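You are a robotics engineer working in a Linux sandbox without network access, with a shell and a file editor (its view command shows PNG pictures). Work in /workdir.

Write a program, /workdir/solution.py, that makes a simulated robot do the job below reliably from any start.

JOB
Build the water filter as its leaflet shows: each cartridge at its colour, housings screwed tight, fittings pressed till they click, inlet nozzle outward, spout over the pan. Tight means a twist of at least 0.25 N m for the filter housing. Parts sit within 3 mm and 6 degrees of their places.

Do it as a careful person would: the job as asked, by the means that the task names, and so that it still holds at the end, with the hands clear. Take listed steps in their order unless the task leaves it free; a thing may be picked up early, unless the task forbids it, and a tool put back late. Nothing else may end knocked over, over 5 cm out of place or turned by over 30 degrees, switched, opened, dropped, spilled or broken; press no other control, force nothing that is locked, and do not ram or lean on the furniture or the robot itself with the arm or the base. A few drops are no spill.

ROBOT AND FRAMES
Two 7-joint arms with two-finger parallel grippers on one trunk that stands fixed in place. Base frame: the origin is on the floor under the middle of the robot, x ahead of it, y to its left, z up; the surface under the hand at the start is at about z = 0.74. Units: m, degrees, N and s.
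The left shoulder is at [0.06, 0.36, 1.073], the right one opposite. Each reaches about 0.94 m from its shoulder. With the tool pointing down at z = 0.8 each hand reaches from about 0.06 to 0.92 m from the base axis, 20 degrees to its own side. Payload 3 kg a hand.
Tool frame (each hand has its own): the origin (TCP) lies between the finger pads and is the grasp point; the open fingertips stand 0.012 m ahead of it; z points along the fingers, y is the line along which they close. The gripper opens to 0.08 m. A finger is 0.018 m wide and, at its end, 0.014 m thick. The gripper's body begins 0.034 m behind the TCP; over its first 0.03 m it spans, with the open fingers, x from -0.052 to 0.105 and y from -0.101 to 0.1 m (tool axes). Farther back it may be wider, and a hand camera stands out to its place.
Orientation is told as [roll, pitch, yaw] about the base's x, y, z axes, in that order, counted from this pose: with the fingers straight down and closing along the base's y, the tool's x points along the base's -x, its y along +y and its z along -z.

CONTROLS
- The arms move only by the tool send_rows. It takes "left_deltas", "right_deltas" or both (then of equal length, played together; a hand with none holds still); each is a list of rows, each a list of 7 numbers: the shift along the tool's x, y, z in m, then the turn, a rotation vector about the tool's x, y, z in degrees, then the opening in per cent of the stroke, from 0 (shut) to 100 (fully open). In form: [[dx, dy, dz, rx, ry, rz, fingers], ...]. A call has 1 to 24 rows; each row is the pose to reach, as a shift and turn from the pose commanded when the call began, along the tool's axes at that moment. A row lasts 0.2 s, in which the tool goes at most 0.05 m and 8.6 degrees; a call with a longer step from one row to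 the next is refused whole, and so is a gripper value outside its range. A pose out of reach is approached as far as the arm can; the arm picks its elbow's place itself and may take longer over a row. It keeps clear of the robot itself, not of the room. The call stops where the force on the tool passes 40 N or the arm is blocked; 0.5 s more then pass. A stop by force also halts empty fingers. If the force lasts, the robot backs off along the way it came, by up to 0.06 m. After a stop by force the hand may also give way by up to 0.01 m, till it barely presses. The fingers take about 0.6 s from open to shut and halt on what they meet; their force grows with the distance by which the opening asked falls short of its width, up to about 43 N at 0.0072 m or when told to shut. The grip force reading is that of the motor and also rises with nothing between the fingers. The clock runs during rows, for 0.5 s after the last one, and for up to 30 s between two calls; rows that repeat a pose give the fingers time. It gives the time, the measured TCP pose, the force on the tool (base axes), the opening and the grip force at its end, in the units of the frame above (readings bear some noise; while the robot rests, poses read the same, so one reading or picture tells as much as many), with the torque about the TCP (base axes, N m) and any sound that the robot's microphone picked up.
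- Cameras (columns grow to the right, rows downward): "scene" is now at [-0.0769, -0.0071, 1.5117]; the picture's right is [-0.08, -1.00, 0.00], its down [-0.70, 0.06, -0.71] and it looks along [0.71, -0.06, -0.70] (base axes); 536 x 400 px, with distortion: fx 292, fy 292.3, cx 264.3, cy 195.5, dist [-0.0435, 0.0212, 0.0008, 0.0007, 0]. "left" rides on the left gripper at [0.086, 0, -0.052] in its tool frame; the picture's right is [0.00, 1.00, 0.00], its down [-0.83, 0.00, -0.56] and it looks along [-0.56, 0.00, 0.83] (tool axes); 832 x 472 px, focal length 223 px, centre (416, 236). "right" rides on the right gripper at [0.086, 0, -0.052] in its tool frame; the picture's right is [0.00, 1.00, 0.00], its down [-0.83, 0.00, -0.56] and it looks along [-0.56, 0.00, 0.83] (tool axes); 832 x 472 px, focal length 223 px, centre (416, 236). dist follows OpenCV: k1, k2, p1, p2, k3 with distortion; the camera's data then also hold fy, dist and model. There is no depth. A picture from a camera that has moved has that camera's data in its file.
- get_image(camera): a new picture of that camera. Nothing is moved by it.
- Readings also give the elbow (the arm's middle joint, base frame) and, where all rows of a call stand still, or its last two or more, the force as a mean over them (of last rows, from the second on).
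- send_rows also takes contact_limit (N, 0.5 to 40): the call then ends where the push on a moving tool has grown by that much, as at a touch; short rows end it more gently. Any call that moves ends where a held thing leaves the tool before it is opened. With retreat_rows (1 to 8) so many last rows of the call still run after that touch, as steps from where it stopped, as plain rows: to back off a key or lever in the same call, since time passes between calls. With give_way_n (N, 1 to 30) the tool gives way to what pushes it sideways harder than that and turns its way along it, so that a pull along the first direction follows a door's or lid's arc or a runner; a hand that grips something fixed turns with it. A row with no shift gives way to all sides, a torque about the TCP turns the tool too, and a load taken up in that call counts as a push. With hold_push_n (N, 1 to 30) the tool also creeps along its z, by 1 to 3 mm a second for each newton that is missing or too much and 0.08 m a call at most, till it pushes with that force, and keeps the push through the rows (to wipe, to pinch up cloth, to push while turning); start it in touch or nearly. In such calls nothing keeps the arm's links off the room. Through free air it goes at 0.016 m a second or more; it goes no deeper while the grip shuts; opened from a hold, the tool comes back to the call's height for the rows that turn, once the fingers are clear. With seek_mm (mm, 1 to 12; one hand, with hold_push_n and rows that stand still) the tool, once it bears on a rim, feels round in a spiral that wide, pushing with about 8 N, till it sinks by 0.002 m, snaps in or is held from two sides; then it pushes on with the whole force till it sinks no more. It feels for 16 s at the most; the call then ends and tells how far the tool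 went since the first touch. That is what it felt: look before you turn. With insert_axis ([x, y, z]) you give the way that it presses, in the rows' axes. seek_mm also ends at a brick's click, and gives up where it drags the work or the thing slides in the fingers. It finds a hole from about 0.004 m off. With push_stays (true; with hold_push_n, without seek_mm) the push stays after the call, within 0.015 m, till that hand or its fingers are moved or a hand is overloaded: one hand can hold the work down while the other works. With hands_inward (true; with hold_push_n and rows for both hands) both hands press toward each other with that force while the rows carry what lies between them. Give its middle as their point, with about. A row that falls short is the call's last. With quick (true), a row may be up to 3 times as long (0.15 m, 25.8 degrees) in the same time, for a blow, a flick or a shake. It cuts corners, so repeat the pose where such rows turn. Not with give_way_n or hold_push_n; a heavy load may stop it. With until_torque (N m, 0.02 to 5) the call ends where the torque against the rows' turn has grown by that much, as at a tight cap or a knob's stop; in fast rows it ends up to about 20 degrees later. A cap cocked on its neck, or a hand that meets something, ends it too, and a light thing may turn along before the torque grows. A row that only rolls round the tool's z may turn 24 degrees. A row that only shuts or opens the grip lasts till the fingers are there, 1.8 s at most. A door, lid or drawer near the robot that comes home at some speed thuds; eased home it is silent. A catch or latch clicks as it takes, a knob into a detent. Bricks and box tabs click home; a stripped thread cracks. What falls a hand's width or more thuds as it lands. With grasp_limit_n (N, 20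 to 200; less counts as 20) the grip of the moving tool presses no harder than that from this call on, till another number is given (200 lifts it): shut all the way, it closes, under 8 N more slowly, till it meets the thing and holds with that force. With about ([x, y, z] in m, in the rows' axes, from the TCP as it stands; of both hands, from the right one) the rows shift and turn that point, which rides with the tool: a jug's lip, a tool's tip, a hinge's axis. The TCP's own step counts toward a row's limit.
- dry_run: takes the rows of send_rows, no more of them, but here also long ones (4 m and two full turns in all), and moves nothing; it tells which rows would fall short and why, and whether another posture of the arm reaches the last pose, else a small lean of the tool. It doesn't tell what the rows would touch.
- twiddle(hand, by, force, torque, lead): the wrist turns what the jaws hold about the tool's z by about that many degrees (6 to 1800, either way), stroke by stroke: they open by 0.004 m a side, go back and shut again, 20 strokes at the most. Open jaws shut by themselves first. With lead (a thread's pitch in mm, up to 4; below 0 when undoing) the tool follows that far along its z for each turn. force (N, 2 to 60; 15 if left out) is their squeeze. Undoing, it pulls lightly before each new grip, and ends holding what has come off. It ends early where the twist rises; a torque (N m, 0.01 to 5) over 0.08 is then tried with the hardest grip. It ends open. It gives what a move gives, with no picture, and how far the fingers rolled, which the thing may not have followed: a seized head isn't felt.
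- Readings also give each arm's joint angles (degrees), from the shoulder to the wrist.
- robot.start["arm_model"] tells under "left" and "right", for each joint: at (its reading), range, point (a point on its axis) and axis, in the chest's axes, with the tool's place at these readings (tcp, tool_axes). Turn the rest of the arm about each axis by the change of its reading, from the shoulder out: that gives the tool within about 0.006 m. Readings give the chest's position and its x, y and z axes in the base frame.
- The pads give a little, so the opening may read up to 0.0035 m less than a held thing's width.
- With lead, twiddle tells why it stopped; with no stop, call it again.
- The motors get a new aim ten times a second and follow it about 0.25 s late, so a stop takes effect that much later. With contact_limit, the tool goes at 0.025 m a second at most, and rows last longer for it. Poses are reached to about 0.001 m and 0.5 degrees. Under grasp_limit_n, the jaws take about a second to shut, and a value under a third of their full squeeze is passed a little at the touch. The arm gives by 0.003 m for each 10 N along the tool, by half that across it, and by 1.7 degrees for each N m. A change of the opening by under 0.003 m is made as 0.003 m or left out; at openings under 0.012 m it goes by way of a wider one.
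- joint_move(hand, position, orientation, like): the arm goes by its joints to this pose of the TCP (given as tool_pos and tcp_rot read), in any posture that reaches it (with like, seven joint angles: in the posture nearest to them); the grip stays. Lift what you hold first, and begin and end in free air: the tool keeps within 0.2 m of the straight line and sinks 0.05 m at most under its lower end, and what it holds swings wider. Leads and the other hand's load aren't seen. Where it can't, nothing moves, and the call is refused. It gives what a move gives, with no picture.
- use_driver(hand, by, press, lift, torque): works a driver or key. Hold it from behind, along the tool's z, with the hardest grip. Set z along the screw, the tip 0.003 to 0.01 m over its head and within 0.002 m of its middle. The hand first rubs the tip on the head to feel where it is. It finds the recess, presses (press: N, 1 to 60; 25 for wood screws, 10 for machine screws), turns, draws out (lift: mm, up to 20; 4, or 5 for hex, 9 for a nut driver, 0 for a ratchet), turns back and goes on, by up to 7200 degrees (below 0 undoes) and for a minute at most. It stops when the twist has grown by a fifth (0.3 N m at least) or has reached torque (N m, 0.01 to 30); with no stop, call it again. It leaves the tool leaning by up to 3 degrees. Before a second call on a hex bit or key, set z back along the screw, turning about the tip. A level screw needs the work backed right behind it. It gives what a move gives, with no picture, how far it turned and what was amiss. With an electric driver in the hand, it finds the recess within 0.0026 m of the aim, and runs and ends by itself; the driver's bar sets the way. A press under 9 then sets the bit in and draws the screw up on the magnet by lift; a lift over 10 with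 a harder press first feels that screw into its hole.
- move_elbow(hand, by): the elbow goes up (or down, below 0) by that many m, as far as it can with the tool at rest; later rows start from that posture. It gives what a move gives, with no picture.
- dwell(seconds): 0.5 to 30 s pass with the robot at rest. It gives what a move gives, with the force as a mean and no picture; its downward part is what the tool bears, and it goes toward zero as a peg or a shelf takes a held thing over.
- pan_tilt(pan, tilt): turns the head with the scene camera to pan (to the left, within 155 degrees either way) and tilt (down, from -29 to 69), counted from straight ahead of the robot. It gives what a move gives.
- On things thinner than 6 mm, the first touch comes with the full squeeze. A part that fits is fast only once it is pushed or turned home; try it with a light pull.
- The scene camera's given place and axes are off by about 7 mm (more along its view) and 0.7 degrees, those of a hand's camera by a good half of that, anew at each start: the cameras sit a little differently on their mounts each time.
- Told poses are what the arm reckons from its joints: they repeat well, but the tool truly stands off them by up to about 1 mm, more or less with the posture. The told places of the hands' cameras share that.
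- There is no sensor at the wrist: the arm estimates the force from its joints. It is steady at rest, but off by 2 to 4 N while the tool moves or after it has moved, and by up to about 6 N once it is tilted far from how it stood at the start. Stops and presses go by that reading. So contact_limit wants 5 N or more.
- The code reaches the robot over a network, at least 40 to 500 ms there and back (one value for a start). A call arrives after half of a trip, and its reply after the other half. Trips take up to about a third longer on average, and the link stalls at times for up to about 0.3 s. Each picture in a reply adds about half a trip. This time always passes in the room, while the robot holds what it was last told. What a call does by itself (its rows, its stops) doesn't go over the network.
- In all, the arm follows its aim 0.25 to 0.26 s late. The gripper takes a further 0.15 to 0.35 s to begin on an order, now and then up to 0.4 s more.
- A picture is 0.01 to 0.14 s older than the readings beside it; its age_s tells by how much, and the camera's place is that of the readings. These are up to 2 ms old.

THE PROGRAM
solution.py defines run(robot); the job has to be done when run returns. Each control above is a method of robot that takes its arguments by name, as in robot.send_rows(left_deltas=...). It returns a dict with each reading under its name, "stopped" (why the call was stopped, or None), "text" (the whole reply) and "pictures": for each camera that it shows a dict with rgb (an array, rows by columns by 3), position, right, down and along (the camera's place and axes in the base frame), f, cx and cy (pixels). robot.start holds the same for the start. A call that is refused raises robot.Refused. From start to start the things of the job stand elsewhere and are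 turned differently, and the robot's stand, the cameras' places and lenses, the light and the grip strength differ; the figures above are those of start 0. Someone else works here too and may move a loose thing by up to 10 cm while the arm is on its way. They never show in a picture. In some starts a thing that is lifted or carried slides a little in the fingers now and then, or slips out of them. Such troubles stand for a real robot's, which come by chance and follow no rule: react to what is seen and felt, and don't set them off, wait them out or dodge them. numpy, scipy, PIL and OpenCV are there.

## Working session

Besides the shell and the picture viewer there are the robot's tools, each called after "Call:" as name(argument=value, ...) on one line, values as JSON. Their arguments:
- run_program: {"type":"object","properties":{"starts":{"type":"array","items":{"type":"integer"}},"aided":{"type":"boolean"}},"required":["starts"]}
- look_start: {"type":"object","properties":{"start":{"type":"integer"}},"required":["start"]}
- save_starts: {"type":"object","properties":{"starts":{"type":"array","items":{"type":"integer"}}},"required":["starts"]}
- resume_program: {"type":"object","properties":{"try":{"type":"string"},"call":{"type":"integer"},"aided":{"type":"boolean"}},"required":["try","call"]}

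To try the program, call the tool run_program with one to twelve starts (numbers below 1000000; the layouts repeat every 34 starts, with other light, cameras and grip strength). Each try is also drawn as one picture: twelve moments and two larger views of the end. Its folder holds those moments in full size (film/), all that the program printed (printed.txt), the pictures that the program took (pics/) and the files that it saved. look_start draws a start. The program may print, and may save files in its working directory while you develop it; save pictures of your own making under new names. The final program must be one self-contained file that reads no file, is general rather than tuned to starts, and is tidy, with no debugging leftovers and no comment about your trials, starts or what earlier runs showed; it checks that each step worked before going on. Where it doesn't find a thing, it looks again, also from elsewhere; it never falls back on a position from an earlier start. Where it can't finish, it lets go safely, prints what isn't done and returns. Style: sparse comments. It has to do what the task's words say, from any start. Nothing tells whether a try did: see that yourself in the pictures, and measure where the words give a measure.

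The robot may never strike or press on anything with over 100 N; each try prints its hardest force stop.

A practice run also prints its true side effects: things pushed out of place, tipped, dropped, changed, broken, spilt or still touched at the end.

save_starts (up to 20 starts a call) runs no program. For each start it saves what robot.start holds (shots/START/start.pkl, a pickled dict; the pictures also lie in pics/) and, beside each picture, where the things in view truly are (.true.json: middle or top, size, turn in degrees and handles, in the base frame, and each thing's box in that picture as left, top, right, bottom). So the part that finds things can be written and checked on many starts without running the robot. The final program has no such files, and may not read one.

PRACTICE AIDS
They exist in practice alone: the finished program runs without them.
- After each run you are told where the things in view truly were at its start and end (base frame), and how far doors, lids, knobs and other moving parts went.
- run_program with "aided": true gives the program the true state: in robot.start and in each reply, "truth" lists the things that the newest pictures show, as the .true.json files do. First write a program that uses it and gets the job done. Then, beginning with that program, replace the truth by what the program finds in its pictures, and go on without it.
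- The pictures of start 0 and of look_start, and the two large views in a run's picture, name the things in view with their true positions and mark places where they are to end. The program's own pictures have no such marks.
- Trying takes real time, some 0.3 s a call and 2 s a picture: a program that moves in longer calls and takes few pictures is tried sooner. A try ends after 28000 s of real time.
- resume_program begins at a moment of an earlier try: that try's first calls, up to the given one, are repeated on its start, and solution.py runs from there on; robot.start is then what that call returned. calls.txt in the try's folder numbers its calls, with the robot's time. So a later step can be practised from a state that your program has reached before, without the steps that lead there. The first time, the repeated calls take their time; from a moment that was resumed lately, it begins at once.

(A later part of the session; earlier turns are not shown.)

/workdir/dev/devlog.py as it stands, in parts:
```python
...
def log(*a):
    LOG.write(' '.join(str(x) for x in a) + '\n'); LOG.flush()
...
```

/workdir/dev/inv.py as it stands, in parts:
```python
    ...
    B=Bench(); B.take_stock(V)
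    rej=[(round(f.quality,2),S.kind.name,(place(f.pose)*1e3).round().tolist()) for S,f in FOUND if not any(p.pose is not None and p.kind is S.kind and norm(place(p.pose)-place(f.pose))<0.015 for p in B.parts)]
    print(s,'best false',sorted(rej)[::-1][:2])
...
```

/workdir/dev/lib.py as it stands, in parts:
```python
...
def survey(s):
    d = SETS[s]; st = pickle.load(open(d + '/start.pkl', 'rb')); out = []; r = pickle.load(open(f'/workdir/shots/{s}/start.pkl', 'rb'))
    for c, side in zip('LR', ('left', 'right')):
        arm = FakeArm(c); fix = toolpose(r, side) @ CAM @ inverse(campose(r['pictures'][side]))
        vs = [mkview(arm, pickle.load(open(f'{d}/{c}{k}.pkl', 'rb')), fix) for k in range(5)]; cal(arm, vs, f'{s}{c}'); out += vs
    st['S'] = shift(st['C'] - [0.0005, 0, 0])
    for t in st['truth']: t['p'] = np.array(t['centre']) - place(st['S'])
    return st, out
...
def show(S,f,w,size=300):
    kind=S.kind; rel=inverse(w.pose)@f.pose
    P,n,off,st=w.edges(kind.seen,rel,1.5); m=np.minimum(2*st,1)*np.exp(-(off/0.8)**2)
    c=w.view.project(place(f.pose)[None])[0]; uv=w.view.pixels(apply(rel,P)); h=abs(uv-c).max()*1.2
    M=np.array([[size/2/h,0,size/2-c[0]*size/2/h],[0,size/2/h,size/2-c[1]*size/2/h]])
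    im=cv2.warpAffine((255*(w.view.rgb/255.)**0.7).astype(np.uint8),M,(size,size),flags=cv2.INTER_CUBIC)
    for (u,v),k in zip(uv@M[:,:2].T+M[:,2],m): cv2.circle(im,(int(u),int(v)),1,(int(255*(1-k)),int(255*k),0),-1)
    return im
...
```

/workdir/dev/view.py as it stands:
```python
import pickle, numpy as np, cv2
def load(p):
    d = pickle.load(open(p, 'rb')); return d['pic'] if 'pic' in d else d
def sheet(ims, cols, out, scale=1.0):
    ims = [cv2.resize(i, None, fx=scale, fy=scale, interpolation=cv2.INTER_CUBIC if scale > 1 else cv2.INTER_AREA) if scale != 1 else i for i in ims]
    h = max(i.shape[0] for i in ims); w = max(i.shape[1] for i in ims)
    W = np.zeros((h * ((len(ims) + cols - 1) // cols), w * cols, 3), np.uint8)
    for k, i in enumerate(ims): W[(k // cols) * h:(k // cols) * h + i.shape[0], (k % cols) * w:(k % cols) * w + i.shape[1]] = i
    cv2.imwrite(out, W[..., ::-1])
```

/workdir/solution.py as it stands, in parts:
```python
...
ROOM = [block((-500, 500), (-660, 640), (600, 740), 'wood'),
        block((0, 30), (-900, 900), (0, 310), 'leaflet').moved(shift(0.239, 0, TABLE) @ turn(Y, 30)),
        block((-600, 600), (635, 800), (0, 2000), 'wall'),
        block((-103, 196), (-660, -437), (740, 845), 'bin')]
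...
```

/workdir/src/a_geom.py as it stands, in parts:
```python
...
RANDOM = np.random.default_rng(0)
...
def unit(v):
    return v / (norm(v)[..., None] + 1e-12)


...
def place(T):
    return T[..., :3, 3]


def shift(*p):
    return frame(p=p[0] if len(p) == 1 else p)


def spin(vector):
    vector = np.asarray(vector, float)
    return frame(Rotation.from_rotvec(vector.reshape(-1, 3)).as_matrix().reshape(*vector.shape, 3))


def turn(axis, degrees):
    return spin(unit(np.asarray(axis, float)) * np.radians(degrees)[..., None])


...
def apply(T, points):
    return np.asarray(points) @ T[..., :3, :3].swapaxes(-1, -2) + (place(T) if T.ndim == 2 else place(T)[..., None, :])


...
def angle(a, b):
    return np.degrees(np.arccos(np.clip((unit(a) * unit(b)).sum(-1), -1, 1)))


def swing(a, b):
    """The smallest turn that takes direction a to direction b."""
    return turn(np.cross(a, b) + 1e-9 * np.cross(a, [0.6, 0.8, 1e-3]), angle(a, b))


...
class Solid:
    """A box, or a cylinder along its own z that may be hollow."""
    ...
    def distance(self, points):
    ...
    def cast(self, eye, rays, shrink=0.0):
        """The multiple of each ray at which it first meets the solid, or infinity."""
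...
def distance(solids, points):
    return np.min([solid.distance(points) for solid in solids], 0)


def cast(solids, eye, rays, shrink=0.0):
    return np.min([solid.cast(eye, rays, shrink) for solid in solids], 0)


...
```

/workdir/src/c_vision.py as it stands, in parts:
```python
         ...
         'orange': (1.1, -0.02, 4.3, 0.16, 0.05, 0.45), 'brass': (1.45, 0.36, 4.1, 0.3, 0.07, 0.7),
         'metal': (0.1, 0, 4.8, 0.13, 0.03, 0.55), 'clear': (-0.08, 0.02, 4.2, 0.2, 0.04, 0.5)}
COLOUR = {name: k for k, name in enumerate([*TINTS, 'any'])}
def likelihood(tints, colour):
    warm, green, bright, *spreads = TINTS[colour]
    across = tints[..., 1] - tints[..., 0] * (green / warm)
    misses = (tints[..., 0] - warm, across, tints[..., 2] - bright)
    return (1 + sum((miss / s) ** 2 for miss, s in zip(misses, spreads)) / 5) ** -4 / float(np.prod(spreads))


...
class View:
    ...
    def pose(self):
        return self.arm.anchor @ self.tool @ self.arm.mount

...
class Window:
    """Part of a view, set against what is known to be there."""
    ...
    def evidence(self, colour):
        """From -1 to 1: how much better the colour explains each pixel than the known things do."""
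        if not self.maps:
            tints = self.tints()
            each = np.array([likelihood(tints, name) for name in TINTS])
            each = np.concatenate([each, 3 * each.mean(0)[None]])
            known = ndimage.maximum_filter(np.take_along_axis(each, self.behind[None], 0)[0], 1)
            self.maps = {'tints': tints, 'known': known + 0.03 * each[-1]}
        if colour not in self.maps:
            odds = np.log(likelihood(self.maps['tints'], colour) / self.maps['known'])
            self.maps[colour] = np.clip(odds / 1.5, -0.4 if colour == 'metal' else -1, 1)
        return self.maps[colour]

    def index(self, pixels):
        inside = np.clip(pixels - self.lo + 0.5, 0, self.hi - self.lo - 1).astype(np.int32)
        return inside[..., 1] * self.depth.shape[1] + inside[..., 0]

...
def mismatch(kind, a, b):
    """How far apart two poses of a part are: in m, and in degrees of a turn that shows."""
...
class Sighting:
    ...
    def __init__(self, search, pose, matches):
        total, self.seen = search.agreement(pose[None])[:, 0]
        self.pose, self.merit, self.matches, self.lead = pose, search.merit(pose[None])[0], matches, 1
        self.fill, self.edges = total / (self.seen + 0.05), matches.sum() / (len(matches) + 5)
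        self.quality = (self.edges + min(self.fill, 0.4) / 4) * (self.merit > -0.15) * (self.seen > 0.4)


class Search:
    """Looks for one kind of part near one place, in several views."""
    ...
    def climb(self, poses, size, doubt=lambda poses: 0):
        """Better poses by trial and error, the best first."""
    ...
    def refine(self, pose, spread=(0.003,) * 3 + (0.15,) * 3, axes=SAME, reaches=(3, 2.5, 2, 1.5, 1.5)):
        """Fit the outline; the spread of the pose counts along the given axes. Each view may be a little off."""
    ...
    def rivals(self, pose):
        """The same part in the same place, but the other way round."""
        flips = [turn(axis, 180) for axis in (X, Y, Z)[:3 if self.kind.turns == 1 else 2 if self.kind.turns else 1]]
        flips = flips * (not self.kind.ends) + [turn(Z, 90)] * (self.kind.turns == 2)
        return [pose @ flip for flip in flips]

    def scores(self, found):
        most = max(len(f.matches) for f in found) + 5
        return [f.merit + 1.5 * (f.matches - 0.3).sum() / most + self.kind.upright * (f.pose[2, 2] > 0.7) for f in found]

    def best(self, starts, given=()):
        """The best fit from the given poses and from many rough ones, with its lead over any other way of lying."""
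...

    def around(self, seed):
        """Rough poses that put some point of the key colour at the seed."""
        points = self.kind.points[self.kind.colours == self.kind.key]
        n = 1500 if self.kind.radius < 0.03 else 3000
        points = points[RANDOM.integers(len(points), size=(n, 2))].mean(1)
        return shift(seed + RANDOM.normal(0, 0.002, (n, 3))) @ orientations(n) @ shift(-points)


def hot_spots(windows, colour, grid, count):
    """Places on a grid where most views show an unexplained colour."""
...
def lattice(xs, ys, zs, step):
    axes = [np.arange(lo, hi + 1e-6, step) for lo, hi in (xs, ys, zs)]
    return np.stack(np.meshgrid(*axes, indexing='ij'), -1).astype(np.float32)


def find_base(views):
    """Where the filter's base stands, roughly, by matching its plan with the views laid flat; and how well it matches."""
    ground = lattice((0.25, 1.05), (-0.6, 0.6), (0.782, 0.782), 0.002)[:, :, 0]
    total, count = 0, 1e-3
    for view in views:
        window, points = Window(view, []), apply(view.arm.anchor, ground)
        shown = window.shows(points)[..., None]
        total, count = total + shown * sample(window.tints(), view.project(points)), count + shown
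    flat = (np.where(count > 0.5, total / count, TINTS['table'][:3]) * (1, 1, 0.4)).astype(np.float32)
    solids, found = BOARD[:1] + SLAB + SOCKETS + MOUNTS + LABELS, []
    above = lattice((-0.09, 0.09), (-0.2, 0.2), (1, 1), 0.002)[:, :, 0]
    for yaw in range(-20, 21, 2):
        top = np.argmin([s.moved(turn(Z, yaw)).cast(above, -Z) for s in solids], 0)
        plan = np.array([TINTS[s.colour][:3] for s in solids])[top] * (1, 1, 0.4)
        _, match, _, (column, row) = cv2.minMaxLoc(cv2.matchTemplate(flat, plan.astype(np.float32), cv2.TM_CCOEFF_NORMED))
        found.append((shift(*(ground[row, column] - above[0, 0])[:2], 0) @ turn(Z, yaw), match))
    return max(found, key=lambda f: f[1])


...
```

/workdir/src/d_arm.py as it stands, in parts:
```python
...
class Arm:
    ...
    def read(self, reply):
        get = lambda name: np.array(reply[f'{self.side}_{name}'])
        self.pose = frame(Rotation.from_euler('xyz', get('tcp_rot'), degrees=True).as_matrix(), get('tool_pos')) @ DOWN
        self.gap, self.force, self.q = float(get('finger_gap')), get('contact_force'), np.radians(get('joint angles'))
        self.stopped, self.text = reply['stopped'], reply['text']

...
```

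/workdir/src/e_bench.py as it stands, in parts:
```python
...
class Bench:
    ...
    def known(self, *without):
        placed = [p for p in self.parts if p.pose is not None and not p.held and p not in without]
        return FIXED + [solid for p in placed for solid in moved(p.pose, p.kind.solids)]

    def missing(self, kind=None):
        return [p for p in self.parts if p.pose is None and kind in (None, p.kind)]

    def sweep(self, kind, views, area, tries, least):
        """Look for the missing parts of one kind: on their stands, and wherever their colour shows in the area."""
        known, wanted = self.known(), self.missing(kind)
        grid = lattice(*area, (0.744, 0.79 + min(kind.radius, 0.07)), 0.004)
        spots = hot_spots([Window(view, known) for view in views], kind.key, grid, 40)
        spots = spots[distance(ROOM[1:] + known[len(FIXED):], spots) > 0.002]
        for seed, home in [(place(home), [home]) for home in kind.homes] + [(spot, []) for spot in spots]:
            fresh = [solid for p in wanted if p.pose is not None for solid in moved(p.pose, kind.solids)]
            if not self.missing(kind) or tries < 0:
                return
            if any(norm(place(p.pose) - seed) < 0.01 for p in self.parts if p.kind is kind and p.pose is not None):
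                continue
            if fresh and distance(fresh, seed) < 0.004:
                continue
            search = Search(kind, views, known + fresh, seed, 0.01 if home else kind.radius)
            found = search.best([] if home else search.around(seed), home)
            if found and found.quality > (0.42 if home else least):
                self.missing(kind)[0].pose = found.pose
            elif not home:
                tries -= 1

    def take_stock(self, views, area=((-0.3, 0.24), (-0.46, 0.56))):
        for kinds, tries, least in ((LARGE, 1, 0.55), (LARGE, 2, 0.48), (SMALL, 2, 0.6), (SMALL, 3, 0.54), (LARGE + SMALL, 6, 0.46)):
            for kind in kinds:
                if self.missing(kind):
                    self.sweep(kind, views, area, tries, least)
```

View /tmp/a.png

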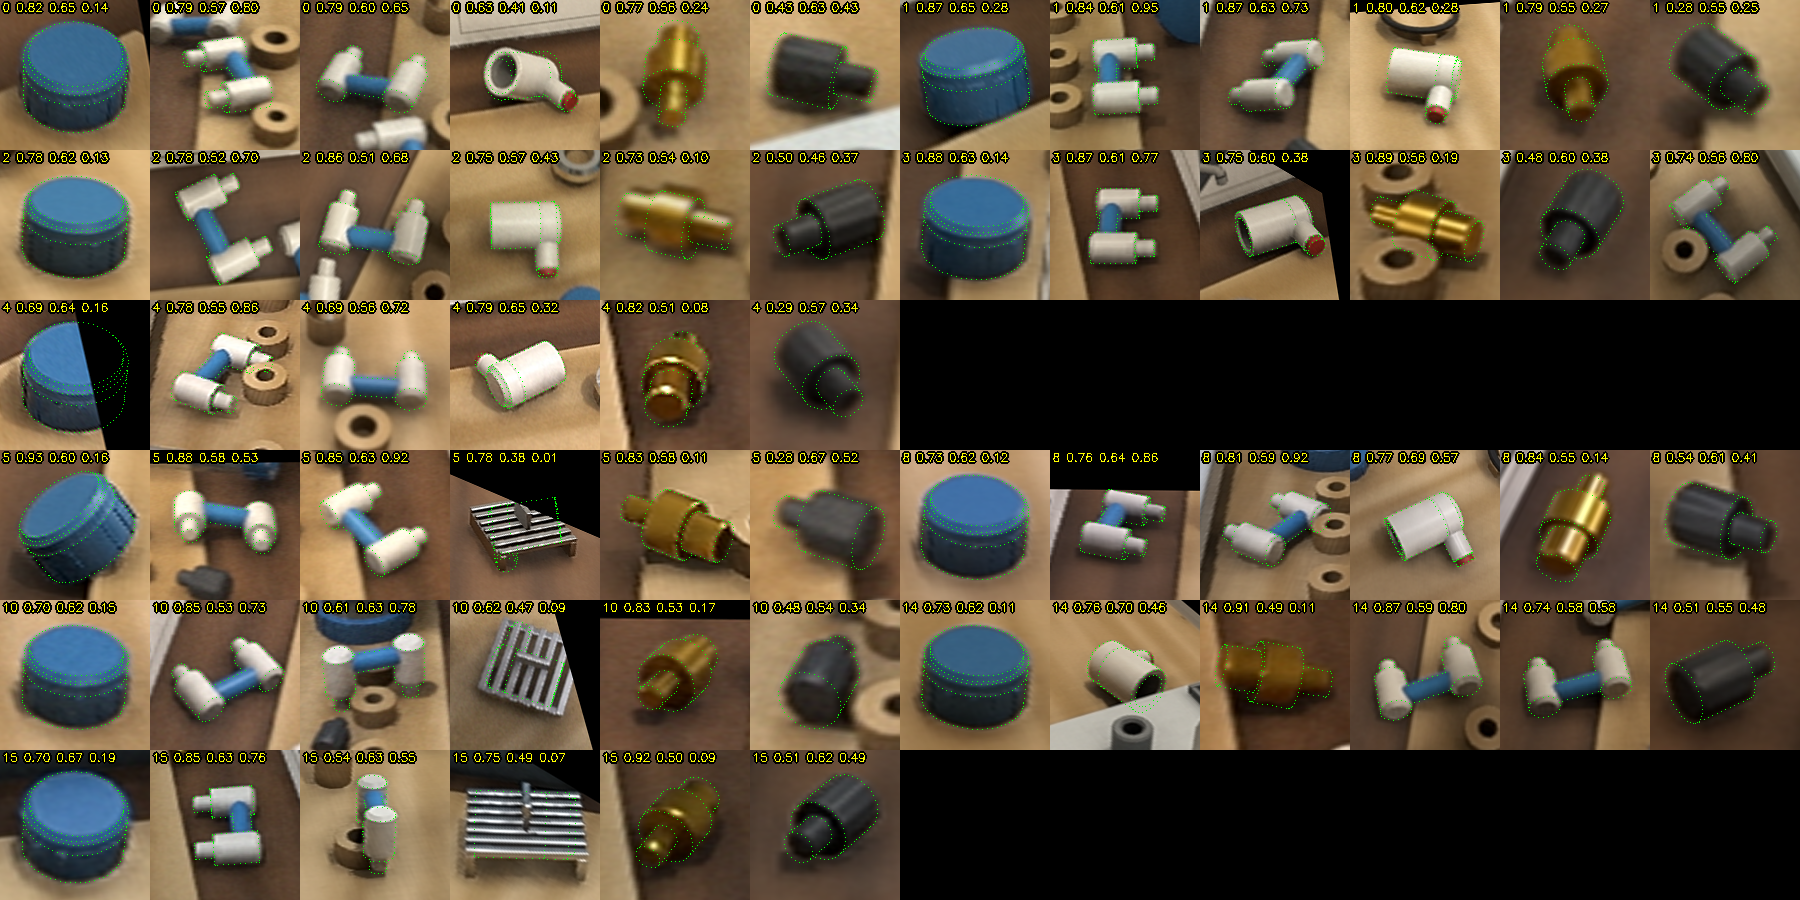

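```bash
cd /workdir && sed -i 's/solids, found = BOARD\[:1\] + SLAB + SOCKETS/solids, found = BOARD[:1] + SLAB[1:] + SOCKETS/' src/c_vision.py
export OMP_NUM_THREADS=1 OPENBLAS_NUM_THREADS=1; (python dev/inv.py A 0 1 2 3 4 > /tmp/A.txt 2>&1 & python dev/inv.py B 5 8 10 14 15 > /tmp/B.txt 2>&1; wait); cat /tmp/A.txt /tmp/B.txt
```

```text
0 best false [(np.float64(0.38), 'drip grid', [187.0, -280.0, 766.0]), (np.float64(0.3), 'sediment cartridge', [166.0, -98.0, 764.0])]
0 filter housing      fill 0.20 edge 0.44 seen 6.9 lead 0.20 tilt 87 true 90 err 4.0 [ 89. 401. 780.]
0 missing [] searches 29 total 50 s
1 best false [(np.float64(0.29), 'drip grid', [70.0, -286.0, 766.0]), (np.float64(0.13), 'sediment cartridge', [68.0, -282.0, 764.0])]
1 spout               fill 0.12 edge 0.47 seen 6.8 lead 0.27 tilt 4 true -1 err -1.0 [ 152. -187.  834.]
1 drip grid           fill 0.74 edge 0.57 seen 6.6 lead 0.14 tilt 0 true 0 err 3.5 [-199. -209.  753.]
1 missing [] searches 23 total 36 s
2 best false [(np.float64(0.35), 'sediment cartridge', [247.0, 65.0, 791.0]), (np.float64(0.35), 'sediment cartridge', [246.0, 95.0, 783.0])]
2 spout               fill 0.17 edge 0.48 seen 6.1 lead 0.33 tilt 2 true -1 err -1.0 [ 153. -186.  834.]
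2 drip grid           fill 0.84 edge 0.59 seen 4.6 lead 0.14 tilt 4 true 0 err 3.5 [ -72. -369.  764.]
2 tap valve           fill 0.74 edge 0.56 seen 8.4 lead 0.07 tilt 89 true -1 err -1.0 [112.  31. 759.]
2 sealing ring        fill 0.47 edge 0.49 seen 0.7 lead 0.27 tilt 101 true 0 err 187.5 [142. 352. 777.]
2 missing [] searches 45 total 57 s
3 best false [(np.float64(0.36), 'drip pan', [109.0, 409.0, 778.0]), (np.float64(0.36), 'drip grid', [197.0, -388.0, 759.0])]
3 spout               fill 0.12 edge 0.46 seen 6.4 lead 0.29 tilt 1 true -1 err -1.0 [ 154. -186.  834.]
3 missing [] searches 35 total 51 s
4 best false [(np.float64(0.37), 'drip grid', [159.0, -280.0, 764.0]), (np.float64(0.31), 'sediment cartridge', [152.0, -288.0, 765.0])]
4 tap valve           fill 0.83 edge 0.53 seen 8.5 lead 0.07 tilt 89 true -1 err -1.0 [196.  56. 749.]
4 missing [] searches 27 total 45 s
5 best false [(np.float64(0.24), 'sediment cartridge', [-65.0, -244.0, 762.0])]
5 spout               fill 0.14 edge 0.51 seen 5.8 lead 0.26 tilt 1 true -1 err -1.0 [ 153. -186.  834.]
5 drip grid           fill 0.82 edge 0.55 seen 5.8 lead 0.21 tilt 12 true 0 err 4.4 [-151. -331.  756.]
5 flush stopper       fill 0.79 edge 0.52 seen 2.5 lead 0.08 tilt 94 true -1 err -1.0 [ 162. -397.  763.]
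5 missing [] searches 21 total 37 s
8 best false [(np.float64(0.32), 'drip grid', [24.0, -279.0, 772.0]), (np.float64(0.0), 'sediment cartridge', [112.0, 91.0, 763.0])]
8 spout               fill 0.06 edge 0.46 seen 7.3 lead 0.14 tilt 0 true -1 err -1.0 [ 154. -186.  834.]
8 missing [] searches 26 total 42 s
10 best false [(np.float64(0.38), 'sediment cartridge', [24.0, -263.0, 767.0]), (np.float64(0.36), 'inlet elbow', [47.0, -246.0, 780.0])]
10 missing ['inlet elbow'] searches 36 total 52 s
14 best false [(np.float64(0.3), 'filter housing', [160.0, 245.0, 794.0]), (np.float64(0.29), 'drip grid', [-1.0, -220.0, 775.0])]
14 missing [] searches 25 total 40 s
15 best false [(np.float64(0.3), 'drip grid', [49.0, -239.0, 777.0]), (np.float64(0.25), 'inlet elbow', [252.0, -6.0, 795.0])]
15 filter housing      fill 0.49 edge 0.57 seen 13.3 lead 0.07 tilt 95 true 95 err 2.1 [191. 356. 775.]
15 drip grid           fill 0.88 edge 0.57 seen 5.1 lead 0.20 tilt 9 true 0 err 2.4 [ -34. -380.  763.]
15 inlet elbow         fill 0.47 edge 0.49 seen 6.9 lead 0.29 tilt 21 true 0 err 10.9 [  46. -251.  771.]
15 missing [] searches 26 total 40 s
```

```bash
cd /workdir && cat > /tmp/t.py <<'E'
import sys; sys.path.insert(0,'/workdir/dev')
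from lib import *
ims=[]
for s,kind in ((10,ELBOW),(15,ELBOW),(1,GRID),(5,GRID),(5,STOPPER)):
    st,V=survey(s); inv=dict(pickle.load(open(f'/workdir/dev/cache/inv{s}.pkl','rb')))
    T=inv[kind.name]
    tr=[u for u in st['truth'] if u['name']==kind.name]; print(tr)
    if T is None: T=shift(tr[0]['p'])
    S=Search(kind,V,FIXED,place(T),0.02); f=S.refine(T)
    if kind is ELBOW: f=S.best(shift(place(T)+RANDOM.normal(0,0.005,(2000,3))*(1,1,0))@turn(Z,RANDOM.uniform(0,360,2000)))
    print(kind.name,f.fill,f.edges,f.merit,place(f.pose),angle(f.pose[:3,2],Z))
    ims+=[show(S,f,w,260) for w in (S.windows*2)[:6]]
sheet(ims,6,'/tmp/a.png')
E
python /tmp/t.py
```

```text
[{'name': 'inlet elbow', 'centre': [0.678, -0.296, 0.769], 'size': [0.044, 0.027, 0.04], 'yaw': -90.0, 'tilt': 0, 'foot_top_z': [0.749, 0.789], 'p': array([ 0.05 , -0.241,  0.769])}]
inlet elbow 0.5591806695349586 0.4836385009523211 0.5389751578152457 [ 0.047 -0.25   0.771] 15.811246597486944
[{'name': 'inlet elbow', 'centre': [0.678, -0.096, 0.769], 'size': [0.044, 0.027, 0.04], 'yaw': -90.0, 'tilt': 0, 'foot_top_z': [0.749, 0.789], 'p': array([ 0.05 , -0.241,  0.769])}]
inlet elbow 0.3918761468563617 0.6514594892631614 0.38383236567926815 [ 0.05 -0.25  0.77] 0.5781677552654989
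[{'name': 'drip grid', 'centre': [0.431, -0.213, 0.752], 'size': [0.048, 0.052, 0.025], 'yaw': -154.0, 'tilt': 0, 'foot_top_z': [0.74, 0.765], 'p': array([-0.197, -0.208,  0.752])}]
drip grid 0.7268536083761742 0.5708096808004147 0.8595297595028215 [-0.2   -0.21   0.753] 0.15611346779950594
[{'name': 'drip grid', 'centre': [0.478, -0.386, 0.752], 'size': [0.048, 0.052, 0.025], 'yaw': -160.0, 'tilt': 0, 'foot_top_z': [0.74, 0.765], 'p': array([-0.15 , -0.331,  0.752])}]
drip grid 0.8120902223715379 0.5514985808338969 1.075555198373612 [-0.151 -0.331  0.756] 11.519210359952051
[]
flush stopper -0.45197322538654233 0.36798788153435685 -0.7447986406319284 [ 0.161 -0.397  0.762] 93.67880260526853
```

View /tmp/a.png

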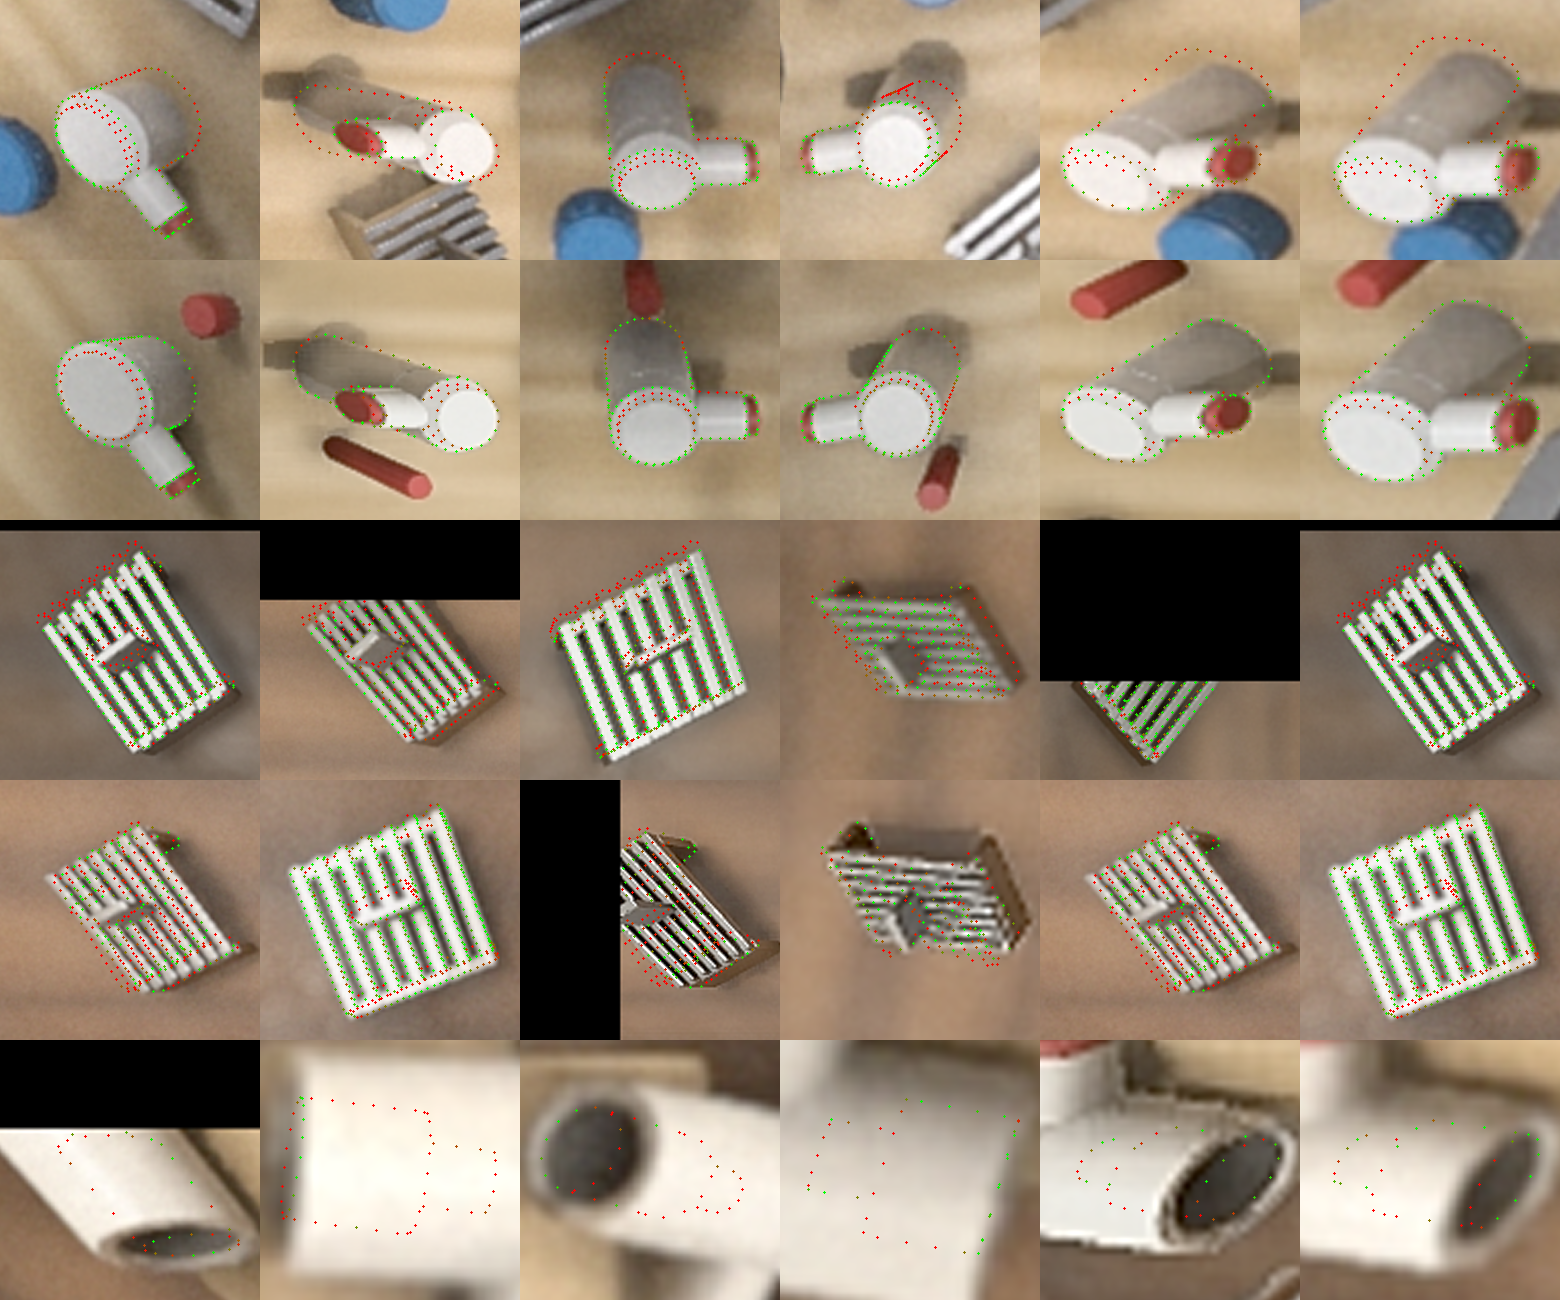

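```bash
cd /workdir && python - <<'E'
p='src/c_vision.py'; s=open(p).read()
s=s.replace("'metal': (0.1, 0, 4.8, 0.13, 0.03, 0.55), 'clear'","'shade': (0.3, 0.015, 4.6, 0.08, 0.02, 0.3), 'metal': (0.1, 0, 4.8, 0.13, 0.03, 0.55), 'clear'")
s=s.replace("""            odds = np.log(likelihood(self.maps['tints'], colour) / self.maps['known'])
            self.maps[colour] = np.clip(odds / 1.5, -0.4 if colour == 'metal' else -1, 1)
""","""            chance = likelihood(self.maps['tints'], colour)
            if colour in ('white', 'metal'):
                chance += 0.4 * likelihood(self.maps['tints'], 'shade')
            self.maps[colour] = np.clip(np.log(chance / self.maps['known']) / 1.5, {'metal': -0.4, 'white': -0.7}.get(colour, -1), 1)
""")
s=s.replace("(self.seen > 0.4)","(self.seen > 0.3 * len(search.windows))")
a=s.index("    def scores(self, found):"); b=s.index("    def around(self")
s=s[:a]+'''    def settled(self, pose):
        """The nearest pose in which the part stands or lies flat on what is under it."""
        up = pose[2, :3]
        sides = [unit(up * (1, 1, 0))] if not self.kind.turns else [X, -X]
        pose = pose @ swing(max([Z, -Z, *sides], key=lambda side: side @ up), up)
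        drop = cast(self.supports, apply(pose, self.probes) + Z * 0.01, -Z).min() - 0.01
        return shift(0, 0, -np.clip(drop, -0.01, 0.01)) @ pose

    def scores(self, found):
        most = max(len(f.matches) for f in found) + 5
        return [f.merit + 1.5 * (f.matches - 0.3).sum() / most + self.kind.upright * (f.pose[2, 2] > 0.7) for f in found]

    def best(self, starts, given=()):
        """The best fit from the given poses and from many rough ones, with its lead over any other way of lying."""
        if not self.windows:
            return None
        picks = list(given)
        for pose in self.climb(starts, min(0.006, self.kind.radius / 4)) if len(starts) else ():
            if all(np.any(np.array(mismatch(self.kind, pose, other)) > (0.003, 15)) for other in picks):
                picks.append(pose)
        found = [self.refine(pose) for pose in picks[:len(given) + 3]]
        leader = lambda: found[np.argmax(self.scores(found))]
        if leader().edges < 0.22:
            return leader()
        found.append(self.refine(self.settled(leader().pose)))
        for rival in self.rivals(leader().pose):
            found += [self.refine(pose) for pose in (rival, self.climb(rival[None], 0.003)[0])]
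        if leader().edges < 0.5:
            found.append(self.refine(self.climb(leader().pose @ spin(RANDOM.normal(0, 0.3, (300, 3))), 0.003)[0]))
        for step in (X, -X, Y, -Y) if leader().edges < 0.65 else ():
            found.append(self.refine(self.settled(leader().pose @ shift(step * min(0.003, self.kind.radius / 10)))))
        best, scores = leader(), self.scores(found)
        others = [score for score, f in zip(scores, found) if mismatch(self.kind, best.pose, f.pose)[1] > 30]
        best.lead = max(scores) - max(others + [max(scores) - 1])
        return best

'''+s[b:]
open(p,'w').write(s)
p='src/e_bench.py'; s=open(p).read()
a=s.index("    def sweep("); b=s.index("    def take_stock")
s=s[:a]+'''    def taken(self, point):
        """Whether a point lies in or right at a known part, its hollows included."""
        parts = self.known()[len(FIXED):]
        return distance(ROOM[1:] + [Solid(s.pose, s.half, '', s.is_round) for s in parts], point) < 0.002

    def sweep(self, kind, views, area, tries, least):
        """Look for the missing parts of one kind: on their stands, and wherever their colour shows in the area."""
        grid = lattice(*area, (0.744, 0.79 + min(kind.radius, 0.07)), 0.004)
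        for home in kind.homes:
            if self.missing(kind) and not self.taken(apply(home, kind.points[0])):
                found = Search(kind, views, self.known(), place(home), 0.01).best([], [home])
                if found and found.edges > 0.4 and found.quality > 0.3 and mismatch(kind, home, found.pose)[0] < 0.006:
                    self.missing(kind)[0].pose = found.pose
        if not self.missing(kind):
            return
        for spot in hot_spots([Window(view, self.known()) for view in views], kind.key, grid, 40):
            if self.missing(kind) and tries >= 0 and not self.taken(spot):
                search = Search(kind, views, self.known(), spot, kind.radius)
                found = search.best(search.around(spot))
                if found and found.quality > least and not self.taken(place(found.pose)):
                    self.missing(kind)[0].pose = found.pose
                else:
                    tries -= 1

'''+s[b:]
open(p,'w').write(s)
E
export OMP_NUM_THREADS=1 OPENBLAS_NUM_THREADS=1; sed -i 's/round(f.quality,2)/round(float(f.quality),2)/' dev/inv.py; (python dev/inv.py A 0 1 2 3 4 > /tmp/A.txt 2>&1 & python dev/inv.py B 5 8 10 14 15 > /tmp/B.txt 2>&1; wait); cat /tmp/A.txt /tmp/B.txt
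```

```text
0 best false [(0.37, 'drip grid', [190.0, -279.0, 767.0]), (0.32, 'sediment cartridge', [166.0, -97.0, 766.0])]
0 missing [] searches 25 total 46 s
1 best false [(0.3, 'drip grid', [73.0, -280.0, 768.0]), (0.16, 'sediment cartridge', [61.0, -276.0, 764.0])]
1 spout               fill 0.18 edge 0.49 seen 6.6 lead 0.30 tilt 1 true -1 err -1.0 [ 153. -186.  834.]
1 missing [] searches 23 total 36 s
2 best false [(0.6, 'sealing ring', [139.0, 351.0, 779.0]), (0.35, 'sealing ring', [-47.0, -277.0, 761.0])]
2 spout               fill 0.20 edge 0.44 seen 6.0 lead 0.26 tilt 1 true -1 err -1.0 [ 154. -186.  834.]
2 missing ['sealing ring'] searches 40 total 52 s
3 best false [(0.38, 'sediment cartridge', [216.0, -390.0, 779.0]), (0.36, 'drip grid', [193.0, -387.0, 762.0])]
3 spout               fill 0.20 edge 0.46 seen 6.4 lead 0.30 tilt 1 true -1 err -1.0 [ 154. -186.  834.]
3 missing [] searches 25 total 50 s
4 best false [(0.37, 'drip grid', [151.0, -272.0, 772.0]), (0.35, 'sediment cartridge', [148.0, -287.0, 766.0])]
4 spout               fill 0.25 edge 0.48 seen 5.8 lead 0.27 tilt 0 true -1 err -1.0 [ 154. -186.  834.]
4 missing [] searches 27 total 52 s
5 best false [(0.26, 'sediment cartridge', [-61.0, -236.0, 765.0])]
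5 missing [] searches 21 total 35 s
8 best false [(0.31, 'drip grid', [29.0, -279.0, 768.0]), (0.2, 'sediment cartridge', [111.0, 85.0, 766.0])]
8 spout               fill 0.21 edge 0.49 seen 7.6 lead 0.27 tilt 3 true -1 err -1.0 [ 152. -187.  835.]
8 drip grid           fill 0.78 edge 0.58 seen 5.5 lead 0.18 tilt 3 true 12 err 3.6 [ -91. -360.  761.]
8 missing [] searches 26 total 40 s
10 best false [(0.44, 'sediment cartridge', [25.0, -264.0, 766.0]), (0.31, 'drip grid', [46.0, -247.0, 777.0])]
10 spout               fill 0.33 edge 0.43 seen 5.4 lead 0.32 tilt 3 true -1 err -1.0 [ 153. -188.  834.]
10 missing [] searches 26 total 42 s
14 best false [(0.35, 'drip grid', [-2.0, -213.0, 767.0]), (0.23, 'sediment cartridge', [1.0, -222.0, 763.0])]
14 missing [] searches 23 total 43 s
15 best false [(0.31, 'drip grid', [43.0, -245.0, 771.0]), (0.21, 'sediment cartridge', [50.0, -222.0, 768.0])]
15 missing [] searches 24 total 39 s
```

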